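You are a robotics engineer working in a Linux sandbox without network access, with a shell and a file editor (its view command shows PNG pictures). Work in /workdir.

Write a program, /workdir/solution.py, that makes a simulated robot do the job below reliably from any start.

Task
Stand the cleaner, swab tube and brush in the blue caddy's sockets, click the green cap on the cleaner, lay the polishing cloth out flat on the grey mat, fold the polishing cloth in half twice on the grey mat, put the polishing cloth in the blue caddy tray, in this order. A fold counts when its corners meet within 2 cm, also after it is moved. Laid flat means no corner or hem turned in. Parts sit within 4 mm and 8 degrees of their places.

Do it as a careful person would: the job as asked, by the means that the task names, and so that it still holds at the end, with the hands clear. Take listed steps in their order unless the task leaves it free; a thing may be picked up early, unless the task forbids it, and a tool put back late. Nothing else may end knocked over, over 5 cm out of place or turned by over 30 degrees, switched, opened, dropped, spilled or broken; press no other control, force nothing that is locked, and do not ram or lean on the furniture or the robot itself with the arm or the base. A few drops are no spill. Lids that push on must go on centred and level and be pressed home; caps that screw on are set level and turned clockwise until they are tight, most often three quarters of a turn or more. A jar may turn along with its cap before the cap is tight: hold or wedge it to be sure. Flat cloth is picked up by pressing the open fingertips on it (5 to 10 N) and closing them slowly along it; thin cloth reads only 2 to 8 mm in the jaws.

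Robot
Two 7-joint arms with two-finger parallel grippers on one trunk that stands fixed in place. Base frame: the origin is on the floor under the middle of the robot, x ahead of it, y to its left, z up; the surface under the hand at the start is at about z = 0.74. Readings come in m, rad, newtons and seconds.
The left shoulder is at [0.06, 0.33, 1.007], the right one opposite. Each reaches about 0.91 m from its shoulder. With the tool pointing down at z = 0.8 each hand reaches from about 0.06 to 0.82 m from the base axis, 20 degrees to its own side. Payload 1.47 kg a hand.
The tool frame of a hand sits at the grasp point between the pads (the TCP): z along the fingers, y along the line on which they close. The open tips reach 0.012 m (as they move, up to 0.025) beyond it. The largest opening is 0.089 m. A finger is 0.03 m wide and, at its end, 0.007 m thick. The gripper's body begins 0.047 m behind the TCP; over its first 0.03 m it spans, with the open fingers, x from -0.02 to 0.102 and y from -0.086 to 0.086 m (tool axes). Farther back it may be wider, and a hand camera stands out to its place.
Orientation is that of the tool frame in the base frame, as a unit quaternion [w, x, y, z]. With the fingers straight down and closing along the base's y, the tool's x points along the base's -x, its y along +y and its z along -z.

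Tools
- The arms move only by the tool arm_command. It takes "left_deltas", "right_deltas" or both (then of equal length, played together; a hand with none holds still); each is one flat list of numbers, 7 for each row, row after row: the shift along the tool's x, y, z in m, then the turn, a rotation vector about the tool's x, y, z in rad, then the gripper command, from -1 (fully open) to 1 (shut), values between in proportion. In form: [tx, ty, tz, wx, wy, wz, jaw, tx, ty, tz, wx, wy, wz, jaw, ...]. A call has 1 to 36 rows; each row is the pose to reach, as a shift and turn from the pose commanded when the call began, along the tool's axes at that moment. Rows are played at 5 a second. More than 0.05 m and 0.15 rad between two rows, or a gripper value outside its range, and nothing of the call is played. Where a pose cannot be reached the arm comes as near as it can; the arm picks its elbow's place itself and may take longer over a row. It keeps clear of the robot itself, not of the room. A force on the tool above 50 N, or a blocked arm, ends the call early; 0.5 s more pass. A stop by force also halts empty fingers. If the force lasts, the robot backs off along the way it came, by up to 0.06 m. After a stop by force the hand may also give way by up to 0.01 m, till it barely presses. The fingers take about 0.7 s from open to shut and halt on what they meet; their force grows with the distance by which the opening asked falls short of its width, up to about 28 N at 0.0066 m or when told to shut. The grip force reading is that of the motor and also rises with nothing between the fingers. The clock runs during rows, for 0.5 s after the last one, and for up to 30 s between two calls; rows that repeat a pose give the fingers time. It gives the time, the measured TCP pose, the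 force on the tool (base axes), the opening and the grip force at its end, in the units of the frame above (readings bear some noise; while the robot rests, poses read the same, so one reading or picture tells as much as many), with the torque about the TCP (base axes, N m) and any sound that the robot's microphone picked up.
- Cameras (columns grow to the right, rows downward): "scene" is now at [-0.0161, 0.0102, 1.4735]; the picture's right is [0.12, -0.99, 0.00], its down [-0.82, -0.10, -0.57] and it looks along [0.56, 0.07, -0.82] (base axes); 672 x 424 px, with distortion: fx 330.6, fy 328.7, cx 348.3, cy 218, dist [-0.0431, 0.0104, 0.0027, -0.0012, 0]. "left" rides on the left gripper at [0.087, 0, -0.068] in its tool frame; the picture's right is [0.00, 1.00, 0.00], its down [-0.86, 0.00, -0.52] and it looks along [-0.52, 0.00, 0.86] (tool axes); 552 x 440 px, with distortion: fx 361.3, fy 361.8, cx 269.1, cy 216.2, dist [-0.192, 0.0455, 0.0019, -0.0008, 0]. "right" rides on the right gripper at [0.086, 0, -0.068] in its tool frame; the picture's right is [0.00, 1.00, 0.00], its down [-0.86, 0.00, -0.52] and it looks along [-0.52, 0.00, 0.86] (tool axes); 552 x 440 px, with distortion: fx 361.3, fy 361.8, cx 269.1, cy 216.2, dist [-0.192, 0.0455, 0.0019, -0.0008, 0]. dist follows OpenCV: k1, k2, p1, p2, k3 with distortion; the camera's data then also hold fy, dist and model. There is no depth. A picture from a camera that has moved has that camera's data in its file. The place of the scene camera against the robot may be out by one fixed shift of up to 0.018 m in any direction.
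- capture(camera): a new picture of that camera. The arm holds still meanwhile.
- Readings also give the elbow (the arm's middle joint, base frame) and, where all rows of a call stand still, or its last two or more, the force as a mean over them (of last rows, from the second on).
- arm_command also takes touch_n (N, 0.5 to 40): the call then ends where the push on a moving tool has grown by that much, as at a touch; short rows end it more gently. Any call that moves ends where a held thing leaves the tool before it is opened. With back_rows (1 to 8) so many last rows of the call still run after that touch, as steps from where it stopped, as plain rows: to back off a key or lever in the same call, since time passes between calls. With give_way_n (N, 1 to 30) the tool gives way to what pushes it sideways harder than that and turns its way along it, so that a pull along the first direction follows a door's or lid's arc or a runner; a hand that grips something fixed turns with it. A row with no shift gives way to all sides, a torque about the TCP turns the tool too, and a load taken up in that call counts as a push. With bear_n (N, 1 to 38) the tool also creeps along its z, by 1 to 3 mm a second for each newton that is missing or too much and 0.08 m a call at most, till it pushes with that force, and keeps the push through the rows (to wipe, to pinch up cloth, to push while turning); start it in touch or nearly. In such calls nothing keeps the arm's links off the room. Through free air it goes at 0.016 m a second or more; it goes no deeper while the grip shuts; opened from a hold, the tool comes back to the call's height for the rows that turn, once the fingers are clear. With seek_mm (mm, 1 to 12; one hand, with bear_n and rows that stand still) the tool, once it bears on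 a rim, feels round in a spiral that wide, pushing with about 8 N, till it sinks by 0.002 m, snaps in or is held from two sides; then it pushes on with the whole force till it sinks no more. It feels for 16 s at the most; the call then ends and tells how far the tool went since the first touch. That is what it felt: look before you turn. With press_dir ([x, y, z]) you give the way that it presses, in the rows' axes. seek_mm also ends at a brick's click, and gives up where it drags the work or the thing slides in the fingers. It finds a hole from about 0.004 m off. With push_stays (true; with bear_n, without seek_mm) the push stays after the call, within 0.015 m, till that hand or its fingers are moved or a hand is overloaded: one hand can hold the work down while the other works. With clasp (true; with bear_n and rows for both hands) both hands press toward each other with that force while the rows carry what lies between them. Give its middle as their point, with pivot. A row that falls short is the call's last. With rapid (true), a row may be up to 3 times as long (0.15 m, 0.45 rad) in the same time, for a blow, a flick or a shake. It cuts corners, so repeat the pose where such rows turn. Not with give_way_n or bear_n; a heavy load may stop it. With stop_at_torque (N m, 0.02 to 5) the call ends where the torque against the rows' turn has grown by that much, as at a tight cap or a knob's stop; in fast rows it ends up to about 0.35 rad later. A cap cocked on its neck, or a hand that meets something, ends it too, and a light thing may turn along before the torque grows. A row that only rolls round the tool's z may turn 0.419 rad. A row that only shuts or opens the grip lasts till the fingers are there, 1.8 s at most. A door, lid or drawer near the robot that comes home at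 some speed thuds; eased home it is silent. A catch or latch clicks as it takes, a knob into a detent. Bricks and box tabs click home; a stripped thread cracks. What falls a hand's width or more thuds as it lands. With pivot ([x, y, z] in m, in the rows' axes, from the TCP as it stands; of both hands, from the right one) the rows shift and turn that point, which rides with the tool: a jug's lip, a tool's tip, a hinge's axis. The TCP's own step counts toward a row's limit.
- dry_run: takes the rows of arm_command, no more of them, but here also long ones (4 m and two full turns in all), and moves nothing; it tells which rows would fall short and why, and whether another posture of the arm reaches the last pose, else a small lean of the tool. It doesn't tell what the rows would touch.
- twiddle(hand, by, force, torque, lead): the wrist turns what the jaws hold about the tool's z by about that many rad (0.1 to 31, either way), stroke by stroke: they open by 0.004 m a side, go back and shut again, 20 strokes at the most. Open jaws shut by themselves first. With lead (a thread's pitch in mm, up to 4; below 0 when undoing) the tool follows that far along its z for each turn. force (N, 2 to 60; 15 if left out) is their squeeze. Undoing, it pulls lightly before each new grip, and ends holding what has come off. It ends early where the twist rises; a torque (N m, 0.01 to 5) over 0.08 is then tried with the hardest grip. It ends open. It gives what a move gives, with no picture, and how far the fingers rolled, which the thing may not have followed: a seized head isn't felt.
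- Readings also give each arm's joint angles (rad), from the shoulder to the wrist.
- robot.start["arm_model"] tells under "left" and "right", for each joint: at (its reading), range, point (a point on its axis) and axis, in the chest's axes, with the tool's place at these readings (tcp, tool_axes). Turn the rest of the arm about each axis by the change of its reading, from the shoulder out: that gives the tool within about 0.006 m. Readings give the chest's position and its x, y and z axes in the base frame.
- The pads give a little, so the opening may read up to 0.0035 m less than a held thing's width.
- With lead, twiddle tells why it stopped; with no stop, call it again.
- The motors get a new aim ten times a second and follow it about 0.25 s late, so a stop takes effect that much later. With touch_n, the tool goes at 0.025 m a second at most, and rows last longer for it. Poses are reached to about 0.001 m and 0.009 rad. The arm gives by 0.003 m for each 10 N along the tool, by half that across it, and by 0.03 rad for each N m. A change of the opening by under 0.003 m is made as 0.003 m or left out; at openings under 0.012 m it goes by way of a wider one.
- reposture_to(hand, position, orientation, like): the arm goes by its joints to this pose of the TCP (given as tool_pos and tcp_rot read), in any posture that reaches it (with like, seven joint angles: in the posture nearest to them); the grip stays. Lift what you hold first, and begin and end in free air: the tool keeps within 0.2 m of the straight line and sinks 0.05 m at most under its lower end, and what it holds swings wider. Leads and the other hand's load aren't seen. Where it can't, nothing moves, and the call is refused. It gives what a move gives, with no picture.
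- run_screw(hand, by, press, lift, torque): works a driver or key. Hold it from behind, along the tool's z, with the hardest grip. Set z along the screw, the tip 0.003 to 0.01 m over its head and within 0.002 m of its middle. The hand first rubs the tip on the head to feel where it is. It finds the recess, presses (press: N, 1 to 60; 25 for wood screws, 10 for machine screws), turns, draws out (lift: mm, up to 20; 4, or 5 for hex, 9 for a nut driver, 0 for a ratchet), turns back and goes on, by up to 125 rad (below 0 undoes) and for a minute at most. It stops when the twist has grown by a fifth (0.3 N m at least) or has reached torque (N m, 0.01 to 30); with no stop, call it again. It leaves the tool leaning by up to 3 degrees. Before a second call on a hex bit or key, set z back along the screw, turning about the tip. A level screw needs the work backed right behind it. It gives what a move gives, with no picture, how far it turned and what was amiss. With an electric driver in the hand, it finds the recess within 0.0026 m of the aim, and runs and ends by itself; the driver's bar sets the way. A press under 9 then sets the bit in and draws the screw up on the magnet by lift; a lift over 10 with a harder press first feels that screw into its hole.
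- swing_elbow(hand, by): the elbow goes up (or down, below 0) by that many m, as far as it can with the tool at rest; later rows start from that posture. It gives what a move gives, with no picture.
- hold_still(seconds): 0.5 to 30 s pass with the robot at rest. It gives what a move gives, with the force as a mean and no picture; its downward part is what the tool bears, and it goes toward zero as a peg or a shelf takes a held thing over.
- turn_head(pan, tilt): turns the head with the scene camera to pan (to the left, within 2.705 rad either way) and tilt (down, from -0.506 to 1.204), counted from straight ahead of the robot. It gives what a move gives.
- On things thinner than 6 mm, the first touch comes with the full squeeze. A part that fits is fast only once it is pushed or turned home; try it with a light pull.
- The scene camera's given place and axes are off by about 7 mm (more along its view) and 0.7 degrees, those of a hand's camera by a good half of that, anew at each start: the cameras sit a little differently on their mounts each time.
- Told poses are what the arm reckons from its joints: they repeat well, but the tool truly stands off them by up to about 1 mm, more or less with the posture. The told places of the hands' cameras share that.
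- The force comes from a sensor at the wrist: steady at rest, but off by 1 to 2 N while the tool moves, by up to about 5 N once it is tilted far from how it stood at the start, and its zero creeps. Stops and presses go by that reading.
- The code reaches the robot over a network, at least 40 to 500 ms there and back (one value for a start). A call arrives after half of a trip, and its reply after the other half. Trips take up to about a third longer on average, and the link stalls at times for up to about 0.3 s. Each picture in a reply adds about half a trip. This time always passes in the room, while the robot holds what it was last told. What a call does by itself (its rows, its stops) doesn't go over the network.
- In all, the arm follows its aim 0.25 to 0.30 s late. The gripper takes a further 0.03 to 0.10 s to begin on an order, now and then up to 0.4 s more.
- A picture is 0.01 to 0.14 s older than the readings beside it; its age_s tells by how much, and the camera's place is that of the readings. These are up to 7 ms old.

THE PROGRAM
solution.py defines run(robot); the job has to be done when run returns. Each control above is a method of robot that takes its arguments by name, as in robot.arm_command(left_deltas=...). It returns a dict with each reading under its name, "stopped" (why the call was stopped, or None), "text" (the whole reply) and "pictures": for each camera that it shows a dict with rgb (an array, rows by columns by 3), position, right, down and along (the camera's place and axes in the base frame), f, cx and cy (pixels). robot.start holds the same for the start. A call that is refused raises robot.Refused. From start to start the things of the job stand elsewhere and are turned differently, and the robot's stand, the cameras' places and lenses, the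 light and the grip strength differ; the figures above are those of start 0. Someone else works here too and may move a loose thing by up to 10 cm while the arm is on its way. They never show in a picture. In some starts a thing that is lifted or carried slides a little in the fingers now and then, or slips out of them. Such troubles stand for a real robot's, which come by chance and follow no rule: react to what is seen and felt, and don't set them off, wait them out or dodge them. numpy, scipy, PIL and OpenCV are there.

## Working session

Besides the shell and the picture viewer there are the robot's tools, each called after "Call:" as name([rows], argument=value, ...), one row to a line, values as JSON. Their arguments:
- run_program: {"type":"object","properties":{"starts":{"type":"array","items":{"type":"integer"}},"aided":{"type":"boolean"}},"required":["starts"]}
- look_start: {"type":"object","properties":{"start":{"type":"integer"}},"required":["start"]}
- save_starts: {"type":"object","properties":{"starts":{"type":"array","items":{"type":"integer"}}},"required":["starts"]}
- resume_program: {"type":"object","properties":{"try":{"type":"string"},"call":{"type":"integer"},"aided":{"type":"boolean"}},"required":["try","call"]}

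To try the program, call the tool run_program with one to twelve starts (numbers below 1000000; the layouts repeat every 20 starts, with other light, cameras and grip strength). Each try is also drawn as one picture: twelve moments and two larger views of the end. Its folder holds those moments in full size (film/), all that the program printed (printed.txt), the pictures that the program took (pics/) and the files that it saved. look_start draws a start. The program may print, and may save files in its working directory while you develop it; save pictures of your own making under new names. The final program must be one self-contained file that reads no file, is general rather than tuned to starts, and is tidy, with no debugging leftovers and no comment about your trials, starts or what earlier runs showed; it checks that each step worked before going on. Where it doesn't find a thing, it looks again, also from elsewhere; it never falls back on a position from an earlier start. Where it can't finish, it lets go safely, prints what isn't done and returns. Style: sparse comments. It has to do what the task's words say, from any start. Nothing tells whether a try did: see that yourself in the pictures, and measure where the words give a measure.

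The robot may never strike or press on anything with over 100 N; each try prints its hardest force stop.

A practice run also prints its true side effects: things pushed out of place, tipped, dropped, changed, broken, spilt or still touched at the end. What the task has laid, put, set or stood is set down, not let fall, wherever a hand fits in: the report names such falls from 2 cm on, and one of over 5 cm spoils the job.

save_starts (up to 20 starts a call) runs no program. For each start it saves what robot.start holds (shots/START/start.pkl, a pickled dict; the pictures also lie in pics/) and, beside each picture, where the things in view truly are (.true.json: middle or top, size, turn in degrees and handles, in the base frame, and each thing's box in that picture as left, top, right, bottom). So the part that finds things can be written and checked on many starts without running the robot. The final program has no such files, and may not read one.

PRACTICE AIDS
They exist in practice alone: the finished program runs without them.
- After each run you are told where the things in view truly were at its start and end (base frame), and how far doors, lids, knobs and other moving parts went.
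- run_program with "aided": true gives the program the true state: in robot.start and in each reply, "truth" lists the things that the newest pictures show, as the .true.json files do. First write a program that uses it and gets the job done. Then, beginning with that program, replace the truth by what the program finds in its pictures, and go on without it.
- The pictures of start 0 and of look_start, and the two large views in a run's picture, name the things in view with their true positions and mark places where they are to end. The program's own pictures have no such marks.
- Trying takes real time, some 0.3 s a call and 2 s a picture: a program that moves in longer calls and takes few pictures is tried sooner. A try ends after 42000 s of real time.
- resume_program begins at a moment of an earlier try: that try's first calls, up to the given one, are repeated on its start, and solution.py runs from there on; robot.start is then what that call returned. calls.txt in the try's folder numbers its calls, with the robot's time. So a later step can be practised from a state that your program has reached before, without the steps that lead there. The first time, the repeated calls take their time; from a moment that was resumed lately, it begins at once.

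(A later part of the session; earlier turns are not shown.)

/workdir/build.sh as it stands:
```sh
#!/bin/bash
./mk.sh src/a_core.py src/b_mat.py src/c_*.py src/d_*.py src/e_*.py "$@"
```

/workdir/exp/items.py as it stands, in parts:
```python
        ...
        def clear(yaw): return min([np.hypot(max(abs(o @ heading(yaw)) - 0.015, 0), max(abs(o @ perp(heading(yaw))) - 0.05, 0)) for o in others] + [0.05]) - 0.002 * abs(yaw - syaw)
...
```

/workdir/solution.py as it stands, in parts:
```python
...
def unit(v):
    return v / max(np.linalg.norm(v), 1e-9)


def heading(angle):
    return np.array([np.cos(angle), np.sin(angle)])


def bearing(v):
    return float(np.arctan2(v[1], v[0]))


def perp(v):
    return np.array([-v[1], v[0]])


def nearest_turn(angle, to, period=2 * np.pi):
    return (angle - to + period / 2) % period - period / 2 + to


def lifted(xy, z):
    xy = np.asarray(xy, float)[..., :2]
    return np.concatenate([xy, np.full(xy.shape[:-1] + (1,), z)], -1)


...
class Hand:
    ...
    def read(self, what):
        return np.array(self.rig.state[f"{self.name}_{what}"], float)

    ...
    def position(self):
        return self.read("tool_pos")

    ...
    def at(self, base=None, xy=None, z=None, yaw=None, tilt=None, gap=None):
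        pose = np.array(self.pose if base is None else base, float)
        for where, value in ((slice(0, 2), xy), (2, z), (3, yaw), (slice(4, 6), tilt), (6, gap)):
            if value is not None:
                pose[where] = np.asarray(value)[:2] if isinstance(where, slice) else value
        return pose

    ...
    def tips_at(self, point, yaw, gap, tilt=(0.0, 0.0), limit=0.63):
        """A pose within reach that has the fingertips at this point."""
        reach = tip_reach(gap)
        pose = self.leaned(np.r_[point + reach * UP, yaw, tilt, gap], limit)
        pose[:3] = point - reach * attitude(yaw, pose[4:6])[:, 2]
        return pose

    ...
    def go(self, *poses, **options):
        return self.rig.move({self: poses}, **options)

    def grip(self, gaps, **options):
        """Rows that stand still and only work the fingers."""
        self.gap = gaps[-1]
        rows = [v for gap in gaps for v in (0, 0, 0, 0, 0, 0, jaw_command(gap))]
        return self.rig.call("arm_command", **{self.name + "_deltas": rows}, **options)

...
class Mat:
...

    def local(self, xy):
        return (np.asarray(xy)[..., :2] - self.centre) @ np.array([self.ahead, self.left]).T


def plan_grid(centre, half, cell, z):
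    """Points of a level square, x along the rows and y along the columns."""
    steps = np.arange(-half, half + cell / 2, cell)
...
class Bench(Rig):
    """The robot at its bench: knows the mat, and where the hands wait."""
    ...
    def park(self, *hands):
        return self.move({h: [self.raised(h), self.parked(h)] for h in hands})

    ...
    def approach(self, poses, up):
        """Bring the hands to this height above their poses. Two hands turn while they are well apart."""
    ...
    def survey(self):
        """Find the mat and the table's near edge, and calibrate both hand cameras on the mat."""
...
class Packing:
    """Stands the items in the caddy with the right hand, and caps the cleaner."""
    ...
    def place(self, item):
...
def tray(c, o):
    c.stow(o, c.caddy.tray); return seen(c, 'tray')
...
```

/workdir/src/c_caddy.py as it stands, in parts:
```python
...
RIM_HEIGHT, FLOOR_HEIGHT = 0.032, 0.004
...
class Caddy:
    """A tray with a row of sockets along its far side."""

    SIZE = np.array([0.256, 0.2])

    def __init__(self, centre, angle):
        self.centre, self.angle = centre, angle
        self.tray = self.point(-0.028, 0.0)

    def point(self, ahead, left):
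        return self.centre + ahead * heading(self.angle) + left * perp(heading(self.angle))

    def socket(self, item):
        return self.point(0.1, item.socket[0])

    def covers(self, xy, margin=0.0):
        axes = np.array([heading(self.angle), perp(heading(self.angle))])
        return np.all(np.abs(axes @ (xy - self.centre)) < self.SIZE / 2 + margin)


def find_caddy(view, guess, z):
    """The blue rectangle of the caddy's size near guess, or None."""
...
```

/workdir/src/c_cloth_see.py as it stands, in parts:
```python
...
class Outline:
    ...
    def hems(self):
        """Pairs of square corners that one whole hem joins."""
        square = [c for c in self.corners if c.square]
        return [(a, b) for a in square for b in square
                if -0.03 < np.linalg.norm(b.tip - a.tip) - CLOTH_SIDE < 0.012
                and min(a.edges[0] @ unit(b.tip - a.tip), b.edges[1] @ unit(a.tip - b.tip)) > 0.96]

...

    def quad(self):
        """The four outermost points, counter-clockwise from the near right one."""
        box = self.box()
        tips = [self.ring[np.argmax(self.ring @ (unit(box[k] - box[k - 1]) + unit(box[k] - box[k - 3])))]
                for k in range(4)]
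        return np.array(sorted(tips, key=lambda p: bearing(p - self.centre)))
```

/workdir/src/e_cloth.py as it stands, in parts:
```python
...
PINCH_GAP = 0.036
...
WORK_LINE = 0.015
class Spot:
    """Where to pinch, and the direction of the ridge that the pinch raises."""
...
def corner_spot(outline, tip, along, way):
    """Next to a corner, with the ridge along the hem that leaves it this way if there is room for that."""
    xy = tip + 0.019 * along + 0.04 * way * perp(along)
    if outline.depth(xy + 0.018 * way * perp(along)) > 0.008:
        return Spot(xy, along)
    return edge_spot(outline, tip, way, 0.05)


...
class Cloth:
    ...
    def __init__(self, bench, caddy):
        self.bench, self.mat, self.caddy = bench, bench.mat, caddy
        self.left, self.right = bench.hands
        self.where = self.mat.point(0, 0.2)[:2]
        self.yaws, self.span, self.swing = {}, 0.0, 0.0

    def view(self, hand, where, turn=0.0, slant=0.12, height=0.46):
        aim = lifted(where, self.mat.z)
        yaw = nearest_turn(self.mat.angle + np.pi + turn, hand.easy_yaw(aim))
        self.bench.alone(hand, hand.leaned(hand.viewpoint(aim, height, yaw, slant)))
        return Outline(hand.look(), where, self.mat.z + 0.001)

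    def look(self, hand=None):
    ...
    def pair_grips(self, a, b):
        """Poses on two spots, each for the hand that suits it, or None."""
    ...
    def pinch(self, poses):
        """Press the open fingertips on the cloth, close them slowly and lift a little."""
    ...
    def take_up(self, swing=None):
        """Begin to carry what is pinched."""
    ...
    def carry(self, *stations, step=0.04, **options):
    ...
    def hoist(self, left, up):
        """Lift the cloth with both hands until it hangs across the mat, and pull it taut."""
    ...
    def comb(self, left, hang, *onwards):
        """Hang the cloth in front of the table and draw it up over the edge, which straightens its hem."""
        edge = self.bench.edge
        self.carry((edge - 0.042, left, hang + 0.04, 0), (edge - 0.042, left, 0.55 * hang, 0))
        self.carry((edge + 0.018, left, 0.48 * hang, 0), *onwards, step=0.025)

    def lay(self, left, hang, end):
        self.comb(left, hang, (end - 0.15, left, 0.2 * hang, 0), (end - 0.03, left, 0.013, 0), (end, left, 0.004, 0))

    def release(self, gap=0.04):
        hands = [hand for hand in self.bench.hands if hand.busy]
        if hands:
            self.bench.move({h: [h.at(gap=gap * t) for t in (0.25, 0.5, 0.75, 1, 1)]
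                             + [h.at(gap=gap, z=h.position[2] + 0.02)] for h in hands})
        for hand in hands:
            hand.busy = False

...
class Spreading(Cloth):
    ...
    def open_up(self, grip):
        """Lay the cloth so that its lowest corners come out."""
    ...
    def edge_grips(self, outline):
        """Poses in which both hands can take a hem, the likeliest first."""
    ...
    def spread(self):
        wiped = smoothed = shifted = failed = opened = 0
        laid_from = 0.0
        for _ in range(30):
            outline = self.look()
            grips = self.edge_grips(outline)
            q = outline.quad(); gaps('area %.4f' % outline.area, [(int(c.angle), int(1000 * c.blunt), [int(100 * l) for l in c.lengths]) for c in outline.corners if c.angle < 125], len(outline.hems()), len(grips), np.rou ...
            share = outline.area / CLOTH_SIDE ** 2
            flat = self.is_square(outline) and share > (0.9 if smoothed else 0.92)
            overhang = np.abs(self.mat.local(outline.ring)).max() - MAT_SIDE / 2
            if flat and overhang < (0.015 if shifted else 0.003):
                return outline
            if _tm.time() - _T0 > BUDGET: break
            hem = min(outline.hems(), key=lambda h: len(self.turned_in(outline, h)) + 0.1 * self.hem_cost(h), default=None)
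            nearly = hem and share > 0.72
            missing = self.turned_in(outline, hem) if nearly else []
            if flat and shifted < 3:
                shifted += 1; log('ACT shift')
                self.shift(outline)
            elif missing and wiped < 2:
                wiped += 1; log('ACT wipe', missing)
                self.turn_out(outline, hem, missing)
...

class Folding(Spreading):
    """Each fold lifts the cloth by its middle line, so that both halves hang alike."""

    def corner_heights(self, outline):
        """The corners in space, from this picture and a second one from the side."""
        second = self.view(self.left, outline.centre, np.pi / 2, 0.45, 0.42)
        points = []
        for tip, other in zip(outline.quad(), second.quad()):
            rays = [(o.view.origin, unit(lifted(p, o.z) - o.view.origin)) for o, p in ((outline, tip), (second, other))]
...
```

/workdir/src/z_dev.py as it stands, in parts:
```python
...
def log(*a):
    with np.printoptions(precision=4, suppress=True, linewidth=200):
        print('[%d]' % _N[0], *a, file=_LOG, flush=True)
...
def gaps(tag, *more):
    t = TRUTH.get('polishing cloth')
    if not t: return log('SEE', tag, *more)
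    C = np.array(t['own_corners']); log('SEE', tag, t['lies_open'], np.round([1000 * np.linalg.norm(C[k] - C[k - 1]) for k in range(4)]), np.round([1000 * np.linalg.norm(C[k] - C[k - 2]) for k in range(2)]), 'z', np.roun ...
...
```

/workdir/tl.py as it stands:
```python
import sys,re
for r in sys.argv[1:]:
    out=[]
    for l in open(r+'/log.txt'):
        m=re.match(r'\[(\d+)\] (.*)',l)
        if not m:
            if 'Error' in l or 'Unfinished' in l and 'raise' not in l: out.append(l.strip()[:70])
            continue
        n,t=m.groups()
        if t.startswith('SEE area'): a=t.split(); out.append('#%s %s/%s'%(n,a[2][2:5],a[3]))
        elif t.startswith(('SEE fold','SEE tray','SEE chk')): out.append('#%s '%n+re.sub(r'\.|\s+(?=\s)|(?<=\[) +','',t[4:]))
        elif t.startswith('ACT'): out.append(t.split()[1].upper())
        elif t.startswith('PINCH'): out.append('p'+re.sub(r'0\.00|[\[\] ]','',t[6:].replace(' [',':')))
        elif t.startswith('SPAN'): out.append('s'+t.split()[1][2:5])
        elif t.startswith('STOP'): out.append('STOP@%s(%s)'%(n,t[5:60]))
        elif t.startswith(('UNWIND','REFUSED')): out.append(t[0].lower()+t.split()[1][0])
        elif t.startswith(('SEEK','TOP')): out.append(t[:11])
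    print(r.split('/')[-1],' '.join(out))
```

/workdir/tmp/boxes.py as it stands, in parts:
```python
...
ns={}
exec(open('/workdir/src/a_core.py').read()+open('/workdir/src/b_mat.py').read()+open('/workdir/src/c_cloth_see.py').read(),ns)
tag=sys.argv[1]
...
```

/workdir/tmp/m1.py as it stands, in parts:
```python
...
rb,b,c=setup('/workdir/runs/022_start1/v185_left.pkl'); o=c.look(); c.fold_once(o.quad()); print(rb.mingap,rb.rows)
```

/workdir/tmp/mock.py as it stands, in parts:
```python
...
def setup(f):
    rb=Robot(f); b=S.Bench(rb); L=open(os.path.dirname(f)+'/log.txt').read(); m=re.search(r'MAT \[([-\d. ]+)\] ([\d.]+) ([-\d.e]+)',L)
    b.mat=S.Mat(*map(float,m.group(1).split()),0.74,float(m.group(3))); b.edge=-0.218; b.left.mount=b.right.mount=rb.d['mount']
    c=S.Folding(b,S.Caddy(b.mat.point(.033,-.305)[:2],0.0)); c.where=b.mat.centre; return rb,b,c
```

View /workdir/tmp/m.png

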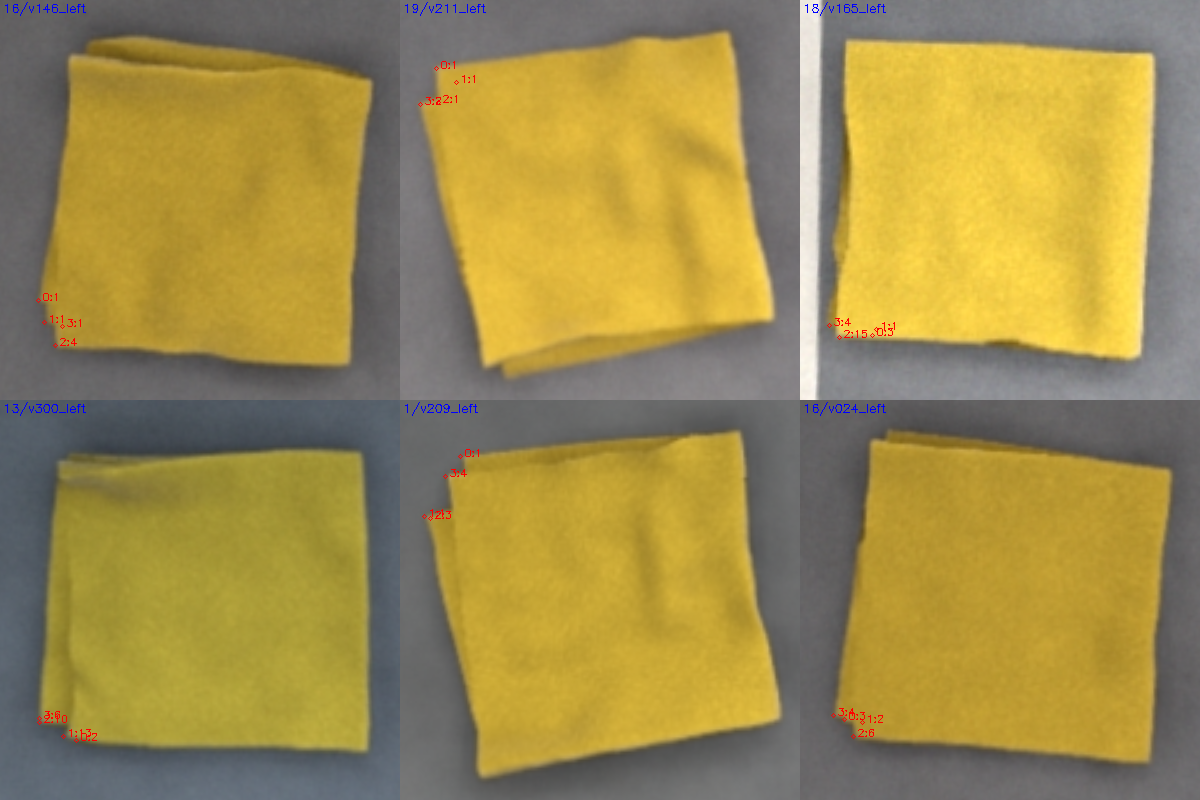

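```bash
cd /workdir && cp src/e_cloth.py exp/e_cloth_v3.py && python - <<'E'
s=open('src/e_cloth.py').read()
i=s.index('class Folding(Spreading):')
s=s[:i].rstrip()+'\n'
s=s.replace('''        for _ in range(30):
            outline = self.look()
            grips = self.edge_grips(outline)
            q = outline.quad(); gaps('area %.4f' % outline.area, [(int(c.angle), int(1000 * c.blunt), [int(100 * l) for l in c.lengths]) for c in outline.corners if c.angle < 125], len(outline.hems()), len(grips), np.round(1000 * np.linalg.norm(q - np.roll(q, 1, 0), axis=1)), np.round(1000 * np.abs(self.mat.local(outline.ring)).max()))
''','''        for _ in self.rounds:
            outline = self.look()
            grips = self.edge_grips(outline)
            log_spread(self, outline, grips)
''')
s=s.replace("            if _tm.time() - _T0 > BUDGET: break\n","            if over_budget(): break  # DEV\n")
s=s.replace("share > (0.9 if smoothed else 0.92)","share > (0.92 if smoothed else 0.935)")
s=s.replace("        self.yaws, self.span, self.swing = {}, 0.0, 0.0\n","        self.yaws, self.span, self.swing = {}, 0.0, 0.0\n        self.rounds = iter(range(55))\n")
open('src/e_cloth.py','w').write(s)
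s=open('src/c_cloth_see.py').read()
s=s.replace('''    def quad(self):''','''    def size(self):
        """Short and long side of that rectangle."""
        return np.sort(cv2.minAreaRect(self.ring.astype(np.float32) * 1000)[1]) / 1000

    def quad(self):''')
open('src/c_cloth_see.py','w').write(s)
E
cat > src/e_fold.py <<'E'


class Folding(Spreading):
    """Each fold lifts the cloth by its middle line, so that both halves hang alike."""

    def corners_in_space(self, outline):
        """The four corners, which may curl up, from this picture and a second one from the side."""
        second = self.view(self.left, outline.centre, np.pi / 2, 0.45, 0.42)
        if not second.corners or np.linalg.norm(second.centre - outline.centre) > 0.01:
            return None
        points = []
        for tip, other in zip(outline.quad(), second.quad()):
            rays = [(o.view.origin, unit(lifted(p, o.z) - o.view.origin)) for o, p in ((outline, tip), (second, other))]
            across = [np.eye(3) - np.outer(ray, ray) for _, ray in rays]
            points.append(np.linalg.solve(sum(across), sum(a @ origin for a, (origin, _) in zip(across, rays))))
        return np.array(points)

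    def fold_once(self, outline):
        """Hang the cloth from the middles of its side hems and lay it down, the fold away from the robot."""
        corners = self.corners_in_space(outline)
        if corners is None:
            return False
        tips = corners[:, :2]
        a, b = (tips[0] + tips[1]) / 2, (tips[2] + tips[3]) / 2
        across = unit(b - a)
        taken = self.pinch(self.pair_grips(Spot(a + 0.02 * across, perp(tips[1] - tips[0])),
                                           Spot(b - 0.02 * across, perp(tips[2] - tips[3]))))
        if taken:
            self.hoist(WORK_LINE, 0.19)
            self.lay(WORK_LINE, 0.15, 0.04)
            self.where = self.mat.point(-0.03, WORK_LINE)[:2]
        self.release(0.03)
        return taken

    def is_halved(self, outline):
        short, long = outline.size()
        return 0.143 < short < 0.157 and 0.288 < long < 0.306 and outline.area > 0.96 * short * long

    def is_quartered(self, outline):
        short, long = outline.size()
        return 0.144 < short and long < 0.163 and outline.area > max(0.92 * short * long, 0.0215)

    def middle_line(self, outline):
        """The middle of the halved cloth's fold, the way out across it, and the left hand's yaw for a ridge that way."""
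        tips = outline.quad()
        out = unit(perp(tips[0] + tips[1] - tips[2] - tips[3]))
        return (tips[1] + tips[2]) / 2, out, nearest_turn(bearing(out), np.pi, np.pi)

    def raise_ridge(self, outline):
        """At the fold a pinch takes both layers; lifted a little there, they stand up as a ridge."""
        hand, (fold, out, yaw) = self.left, self.middle_line(outline)
        taken = self.pinch({hand: hand.tips_at(lifted(fold - 0.017 * out, self.mat.z), yaw, 0.04)})
        if taken:
            hand.go(*[hand.at(z=self.mat.z + up) for up in (0.07, 0.07, 0.062)], step=0.012)
        self.release()
        return taken

    def fold_again(self, outline):
        """Hang the halved cloth from its ridge, lay it down and swing it round, the fold towards the tray."""
        hand, (_, _, yaw) = self.left, self.middle_line(outline)

        def pose(gap, up=0.006):
            return hand.tips_at(lifted(outline.quad().mean(0), self.mat.z + up), yaw, gap)
        self.bench.approach({hand: pose(0.06, 0)}, 0.014)
        hand.go(pose(0.06, 0.008), *map(pose, np.r_[np.linspace(0.054, 0, 10), 0, 0, 0]))
        hand.go(hand.at(z=hand.position[2] + 0.03), step=0.015)
        hand.busy = True; log('PINCH', 'mid', [hand.width])
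        taken = 0.003 < hand.width < 0.008
        if taken:
            left, end, radius = 0.05, 0.12, 0.115
            here = self.take_up(yaw - self.mat.angle - 1.5 * np.pi)
            self.carry((*here, 0.165, self.swing), step=0.025)
            self.comb(left, 0.14, (end - 0.15, left, 0.025, 0), (end - 0.03, left, 0.014, 0), (end, left, 0.012, 0))
            arc = [(end - radius * (1 - np.cos(t)), left - radius * np.sin(t), 0.012, -t)
                   for t in np.linspace(0, np.pi / 2, 13)[1:]]
            self.carry(*arc, (end - radius, left - radius - 0.02, 0.008, -np.pi / 2), step=0.02)
            self.where = self.mat.point(0, -0.02)[:2]; log('PINCH', 'end', [hand.width])
        self.release(0.03)
        return taken

    def scoop(self, outline, reach):
        """One finger pins the stack this far from its fold while the other pushes the fold up against it."""
        hand, tips, wide, lean = self.right, outline.quad(), reach + 0.005, 0.17
        fold, out = (tips[0] + tips[1]) / 2, -perp(unit(tips[1] - tips[0]))
        near = outline.ring[np.abs((outline.ring - fold) @ perp(out)) < 0.015]
        fold = fold + ((near - fold) @ out).max() * out
        yaw = nearest_turn(bearing(perp(out)), -np.pi, np.pi)

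        def pose(gap, up):
            return hand.tips_at(lifted(fold + (gap / 2 - reach) * out, self.mat.z + up), yaw, gap, -lean * out, 0.645)
        self.bench.approach({hand: pose(wide, 0)}, 0.012)
        hand.grip([wide] * 7, bear_n=8)
        low = hand.tips[2] - self.mat.z - 0.002
        hand.go(*[pose(gap, low - lean * (wide - gap) / 2) for gap in np.r_[np.linspace(wide, 0, 9), 0, 0]])
        hand.go(hand.at(z=self.mat.z + 0.05), step=0.015)
        hand.busy = True; log('PINCH', 'scoop', [hand.width])
        self.take_up(yaw - self.mat.angle + np.pi)
        return hand.width > 0.003

    def stow(self, outline, reach):
        """Draw the stack by its fold over the caddy's wall into the tray."""
        taken = self.scoop(outline, reach)
        if taken:
            ahead, left = self.mat.local(self.caddy.tray) - [0.008, 0]
            self.carry((ahead, left + 0.15, 0.045, 0), (ahead, left + 0.03, 0.045, 0), (ahead, left - 0.06, 0.014, 0), step=0.025)
            self.where = self.caddy.tray; log('PINCH', 'in', [self.right.width])
        self.release(0.034)
        return taken

    def in_tray(self, outline):
        return np.abs(self.caddy.local(outline.ring) - self.caddy.local(self.caddy.tray)).max() < Caddy.TRAY / 2 + 0.002

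    def fetch(self, outline):
        """Bring the cloth back from the tray to the mat."""
        hand, xy = self.right, self.caddy.point(-0.045, np.clip(self.caddy.local(outline.centre)[1], -0.05, 0.05))
        if self.pinch({hand: hand.tips_at(lifted(xy, self.mat.z + FLOOR_HEIGHT), self.mat.angle - np.pi / 2, PINCH_GAP)}):
            here = self.take_up(0.0)
            self.carry((*here, 0.2, 0), (0, -0.05, 0.2, 0), (0, 0.1, 0.02, 0), step=0.025)
            self.where = self.mat.centre
        self.release()

    def unfold(self, outline):
        """Take a spoilt fold apart by its top corner."""
        tips = outline.quad()
        if self.caddy.covers(outline.centre):
            self.fetch(outline)
        elif outline.area < 0.03:
            self.open_up(self.grips({self.left: corner_spot(outline, tips[3], unit(tips[0] - tips[3]), 1)}))

    def fold_twice(self, outline):
        """From flat to folded twice. Returns the outline that this leaves, and whether it is right."""
        for action, check in ((self.fold_once, self.is_halved), (self.raise_ridge, None), (self.fold_again, self.is_quartered)):
            done = action(outline)
            outline = self.look()
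            log_fold(self, action.__name__, outline)
            if not done or check and not check(outline):
                return outline, False
        return outline, True

    def put_away(self, outline):
        """From folded twice to the tray. Returns the outline that this leaves, and whether it is right."""
        for reach in (0.022, 0.026, 0.03):
            taken = self.stow(outline, reach)
            outline = self.look()
            log_fold(self, 'stow', outline)
            if taken or not self.is_quartered(outline):
                break
        return outline, self.is_quartered(outline) and self.in_tray(outline)


# ---------------------------------------------------------------- the job

def do_job(bench, todo):
    bench.survey()
    packing = Packing(bench)
    packing.find_caddy()
    for item in Packing.ORDER:
        packing.place(item)
        todo.pop(0)
    cloth = Folding(bench, packing.find_caddy())
    while todo:
        outline, good = cloth.fold_twice(cloth.spread())
        if good:
            cloth.caddy = packing.find_caddy()
            outline, good = cloth.put_away(outline)
        if good:
            todo.clear()
        else:
            log('ACT redo')
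            cloth.unfold(outline)


def run(robot):
    bench = Bench(robot)
    todo = [f"stand the {item.name} in its socket" for item in Packing.ORDER[:3]]
    todo += ["click the cap on the cleaner", "lay the cloth flat, fold it twice and put it in the tray"]
    try:
        do_job(bench, todo)
    except (Unfinished, robot.Refused) as trouble:
        print(f"Stopped, because {trouble}. Not done: {'; '.join(todo)}.")
    if bench.mat:
        bench.park(*bench.hands)
E
python - <<'E'
s=open('/workdir/src/c_caddy.py').read()
s=s.replace('''    SIZE = np.array([0.256, 0.2])
''','''    SIZE, TRAY = np.array([0.256, 0.2]), 0.194
''')
s=s.replace('''    def covers(self, xy, margin=0.0):
        axes = np.array([heading(self.angle), perp(heading(self.angle))])
        return np.all(np.abs(axes @ (xy - self.centre)) < self.SIZE / 2 + margin)
''','''    def local(self, xy):
        return (xy - self.centre) @ np.array([heading(self.angle), perp(heading(self.angle))]).T

    def covers(self, xy, margin=0.0):
        return np.all(np.abs(self.local(xy)) < self.SIZE / 2 + margin)
''')
open('/workdir/src/c_caddy.py','w').write(s)
E
cat >> src/z_dev.py <<'E'
BUDGET = 5500
def over_budget(): return _tm.time() - _T0 > BUDGET
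def log_spread(c, outline, grips):
    q = outline.quad(); gaps('area %.4f' % outline.area, [(int(k.angle), int(1000 * k.blunt), [int(100 * l) for l in k.lengths]) for k in outline.corners if k.angle < 125], len(outline.hems()), len(grips), np.round(1000 * np.linalg.norm(q - np.roll(q, 1, 0), axis=1)), np.round(1000 * np.abs(c.mat.local(outline.ring)).max()))
def log_fold(c, name, o):
    tag = {'fold_once': 'fold1', 'raise_ridge': 'fold-tent', 'fold_again': 'fold2', 'stow': 'tray'}[name]
    t = TRUTH.get('polishing cloth'); g = ''
    if t:
        C = np.array(t['own_corners']); D = np.sort(np.linalg.norm(C[:, None] - C, axis=-1)[np.triu_indices(4, 1)]); g = 'G%d' % round(1000 * (D[-1] if tag in ('fold2', 'tray') else D[1]))
        log('LOC', tag, np.round(1000 * c.mat.local(C)).astype(int).tolist(), np.round(1000 * (C[:, 2] - 0.74)))
    log('SEE', tag, g, '%dx%d' % tuple(np.round(1000 * o.size())), 'a%d' % round(1e4 * o.area))
    if tag in ('fold2', 'tray') and CLOSEUP:
        h = c.left if tag == 'fold2' else c.right; c.view(h, o.quad()[3] * 0.75 + o.centre * 0.25, 0, 0.3, 0.2); log('CLOSE', tag)
CLOSEUP = True
_run = run
def run(robot):
    try: _run(robot)
    except Exception:
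        import traceback; log(traceback.format_exc())
E
cat mk.sh; ./build.sh src/z_dev.py && python -c "import ast;ast.parse(open('solution.py').read())" && cat tmp/m1.py | head -30
```

```text
#!/bin/bash
cd /workdir; cat "$@" > solution.py; python3 -m py_compile solution.py && date
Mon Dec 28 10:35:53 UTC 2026
from mock import *
import time
for f in ('021_start12/v177','021_start18/v141','021_start9/v141','021_start18/v131','021_start2/v126','021_start9/v157','021_start1/v156','022_start9/v130','022_start19/v133','022_start3/v161','022_start9/v229','022_start9/v167','022_start5/v139','022_start9/v108','022_start16/v127'):
    rb,b,c=setup('/workdir/runs/%s_left.pkl'%f); t=time.time()
    n=[0]; look=c.look
    def lk(*a):
        n[0]+=1
        if n[0]>1: raise StopIteration
        return look(*a)
    c.look=lk; S._LOG=open('log.txt','w')
    try: c.spread()
    except StopIteration: pass
    print(f,'gap %.3f rows %d t %.1f'%(rb.mingap,rb.rows,time.time()-t),[l.split(']')[1].strip()[:20] for l in open('log.txt') if 'ACT' in l or 'STOP' in l])
for name,f,kw in S.TRIALS:
    rb,b,c=setup('/workdir/runs/021_start9/v174_left.pkl'); o=c.look(); f(c,o,**kw); print(name,rb.mingap)
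S.dry(c)
rb,b,c=setup('/workdir/runs/022_start1/v185_left.pkl'); o=c.look(); c.fold_once(o.quad()); print(rb.mingap,rb.rows)
```

```bash
cd /workdir/tmp && cat mock.py | head -70; cat > m2.py <<'E'
from mock import *
S._LOG=open('log.txt','w')
rb,b,c=setup('/workdir/runs/023_start16/v071_left.pkl'); o=c.look(); print(c.is_halved(o), c.raise_ridge(o), c.fold_again(o), rb.mingap, rb.rows)
rb,b,c=setup('/workdir/runs/025_start16/v024_left.pkl'); o=c.look(); print(c.is_quartered(o), c.put_away(o)[1], c.in_tray(o)); c.unfold(o); c.fetch(o); print(rb.mingap, rb.rows)
rb,b,c=setup('/workdir/runs/023_start16/v059_left.pkl'); o=c.spread(); print(c.fold_twice(o)[1])
E
python m2.py; tail -5 log.txt
```

```text
import sys,glob,re,os,pickle; sys.path.insert(0,'/workdir'); os.chdir('/workdir/tmp')
import solution as S, numpy as np
from scipy.spatial.transform import Rotation as R
from tv import load
class Robot:
    class Refused(Exception): pass
    def __init__(s,f):
        s.d=load(f); s.start=dict(s.d['state']); s.start['pictures']={}; s.st=dict(s.start); s.mingap=9; s.held=0.0024; s.rows=0
    def reply(s,stop=None): return dict(s.st,stopped=stop,text='head',time=s.rows/5)
    def arm_command(s,**a):
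        tracks={}
        for h in ('left','right'):
            p=np.array(s.st[h+'_tool_pos']); r=R.from_quat(np.roll(s.st[h+'_tcp_rot'],-1))
            if h+'_deltas' not in a: tracks[h]=[(p,r)]*36; continue
            D=np.array(a[h+'_deltas']).reshape(-1,7); assert 1<=len(D)<=36 and np.abs(D[:,6]).max()<=1 and np.isfinite(D).all()
            T=[(p,r)]+[(p+r.apply(d[:3]),r*R.from_rotvec(d[3:6])) for d in D]
            for x,y in zip(T,T[1:]): assert np.linalg.norm(x[0]-y[0])<0.05 and (x[1].inv()*y[1]).magnitude()<0.15
            if 'touch_n' in a: T=T[:3]
            tracks[h]=T[1:]+[T[-1]]*36; p2,r2=T[-1]; n=len(D)
            b=lambda r: np.arctan2(*(-r.as_matrix()[1::-1,0])); j=list(s.st[h+'_joint angles']); sd=1 if h=='left' else -1
            az=lambda p: np.arctan2(p[1]-.33*sd,p[0]-.06)
            j[6]+=sd*(np.unwrap([b(t[1]) for t in T])[-1]-b(r)-az(p2)+az(p)); j[2]=0
            if abs(j[6])>3.05: print('WRIST',h,j[6])
            s.st[h+'_joint angles']=j; s.st[h+'_tool_pos']=p2.tolist(); s.st[h+'_tcp_rot']=np.roll(r2.as_quat(),1).tolist(); s.st[h+'_grip_width']=max((1-D[-1,6])/2*S.OPEN,s.held)
        s.rows+=n
        for l,r in zip(*tracks.values()):
            L=[np.array([q[0]+q[1].apply([x,0,-0.08]) for x in np.linspace(0,0.075,4)]) for q in (l,r)]
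            s.mingap=min(s.mingap,np.linalg.norm(L[0][:,None]-L[1],axis=-1).min())
        return s.reply('touch' if 'touch_n' in a else None)
    def capture(s,camera): return dict(s.reply(),pictures={camera:s.d['pic']})
    def hold_still(s,seconds): return s.reply()
    def reposture_to(s,hand,**a): return s.reply()
def setup(f):
    rb=Robot(f); b=S.Bench(rb); L=open(os.path.dirname(f)+'/log.txt').read(); m=re.search(r'MAT \[([-\d. ]+)\] ([\d.]+) ([-\d.e]+)',L)
    b.mat=S.Mat(*map(float,m.group(1).split()),0.74,float(m.group(3))); b.edge=-0.218; b.left.mount=b.right.mount=rb.d['mount']
    c=S.Folding(b,S.Caddy(b.mat.point(.033,-.305)[:2],0.0)); c.where=b.mat.centre; return rb,b,c
True True False 0.3572223838632311 70
[8]   . l t9 r0 [ 0.495  0.055  0.775  3.146 -0.    -0.     0.06 ] w 0.06 F [-0.3 -0.1 -0.5]   
[9]   . l t12 r0 [ 0.495  0.055  0.77   3.146 -0.    -0.     0.   ] w 0.0024 F [-0.3 -0.1 -0.5]   
[10]   . l t13 r0 [ 0.495  0.055  0.8    3.146 -0.    -0.     0.   ] w 0.0024 F [-0.3 -0.1 -0.5]   
[10] PINCH mid [0.0024]
[11]   . l t14 r0 [ 0.495  0.055  0.82   3.146 -0.    -0.     0.03 ] w 0.03 F [-0.3 -0.1 -0.5]   Traceback (most recent call last):
  File "/workdir/tmp/m2.py", line 4, in <module>
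    rb,b,c=setup('/workdir/runs/025_start16/v024_left.pkl'); o=c.look(); print(c.is_quartered(o), c.put_away(o)[1], c.in_tray(o)); c.unfold(o); c.fetch(o); print(rb.mingap, rb.rows)
           ~~~~~^^^^^^^^^^^^^^^^^^^^^^^^^^^^^^^^^^^^^^^^^^^
  File "/workdir/tmp/mock.py", line 35, in setup
    b.mat=S.Mat(*map(float,m.group(1).split()),0.74,float(m.group(3))); b.edge=-0.218; b.left.mount=b.right.mount=rb.d['mount']
                           ^^^^^^^
AttributeError: 'NoneType' object has no attribute 'group'
```

```bash
cd /workdir/tmp && sed -i "s#025_start16/v024#023_start16/v090#; s#o=c.look(); print(c.is_halved#rb.held=0.004; o=c.look(); print(c.is_halved#; s#o=c.look(); print(c.is_quartered#rb.held=0.004; o=c.look(); print(c.is_quartered#" m2.py && python m2.py; cd .. && sed -i "s/elif t.startswith(('SEE fold','SEE tray','SEE chk')): out.append('#%s '%n+re.sub(r'\\\\.|/elif t.startswith(('SEE fold','SEE tray','SEE chk')): out.append('#%s '%n+re.sub(r'\\\\.|/" tl.py
```

```text
True True True 0.3562101315900136 136
True False False
0.1859954474737236 388
False
```

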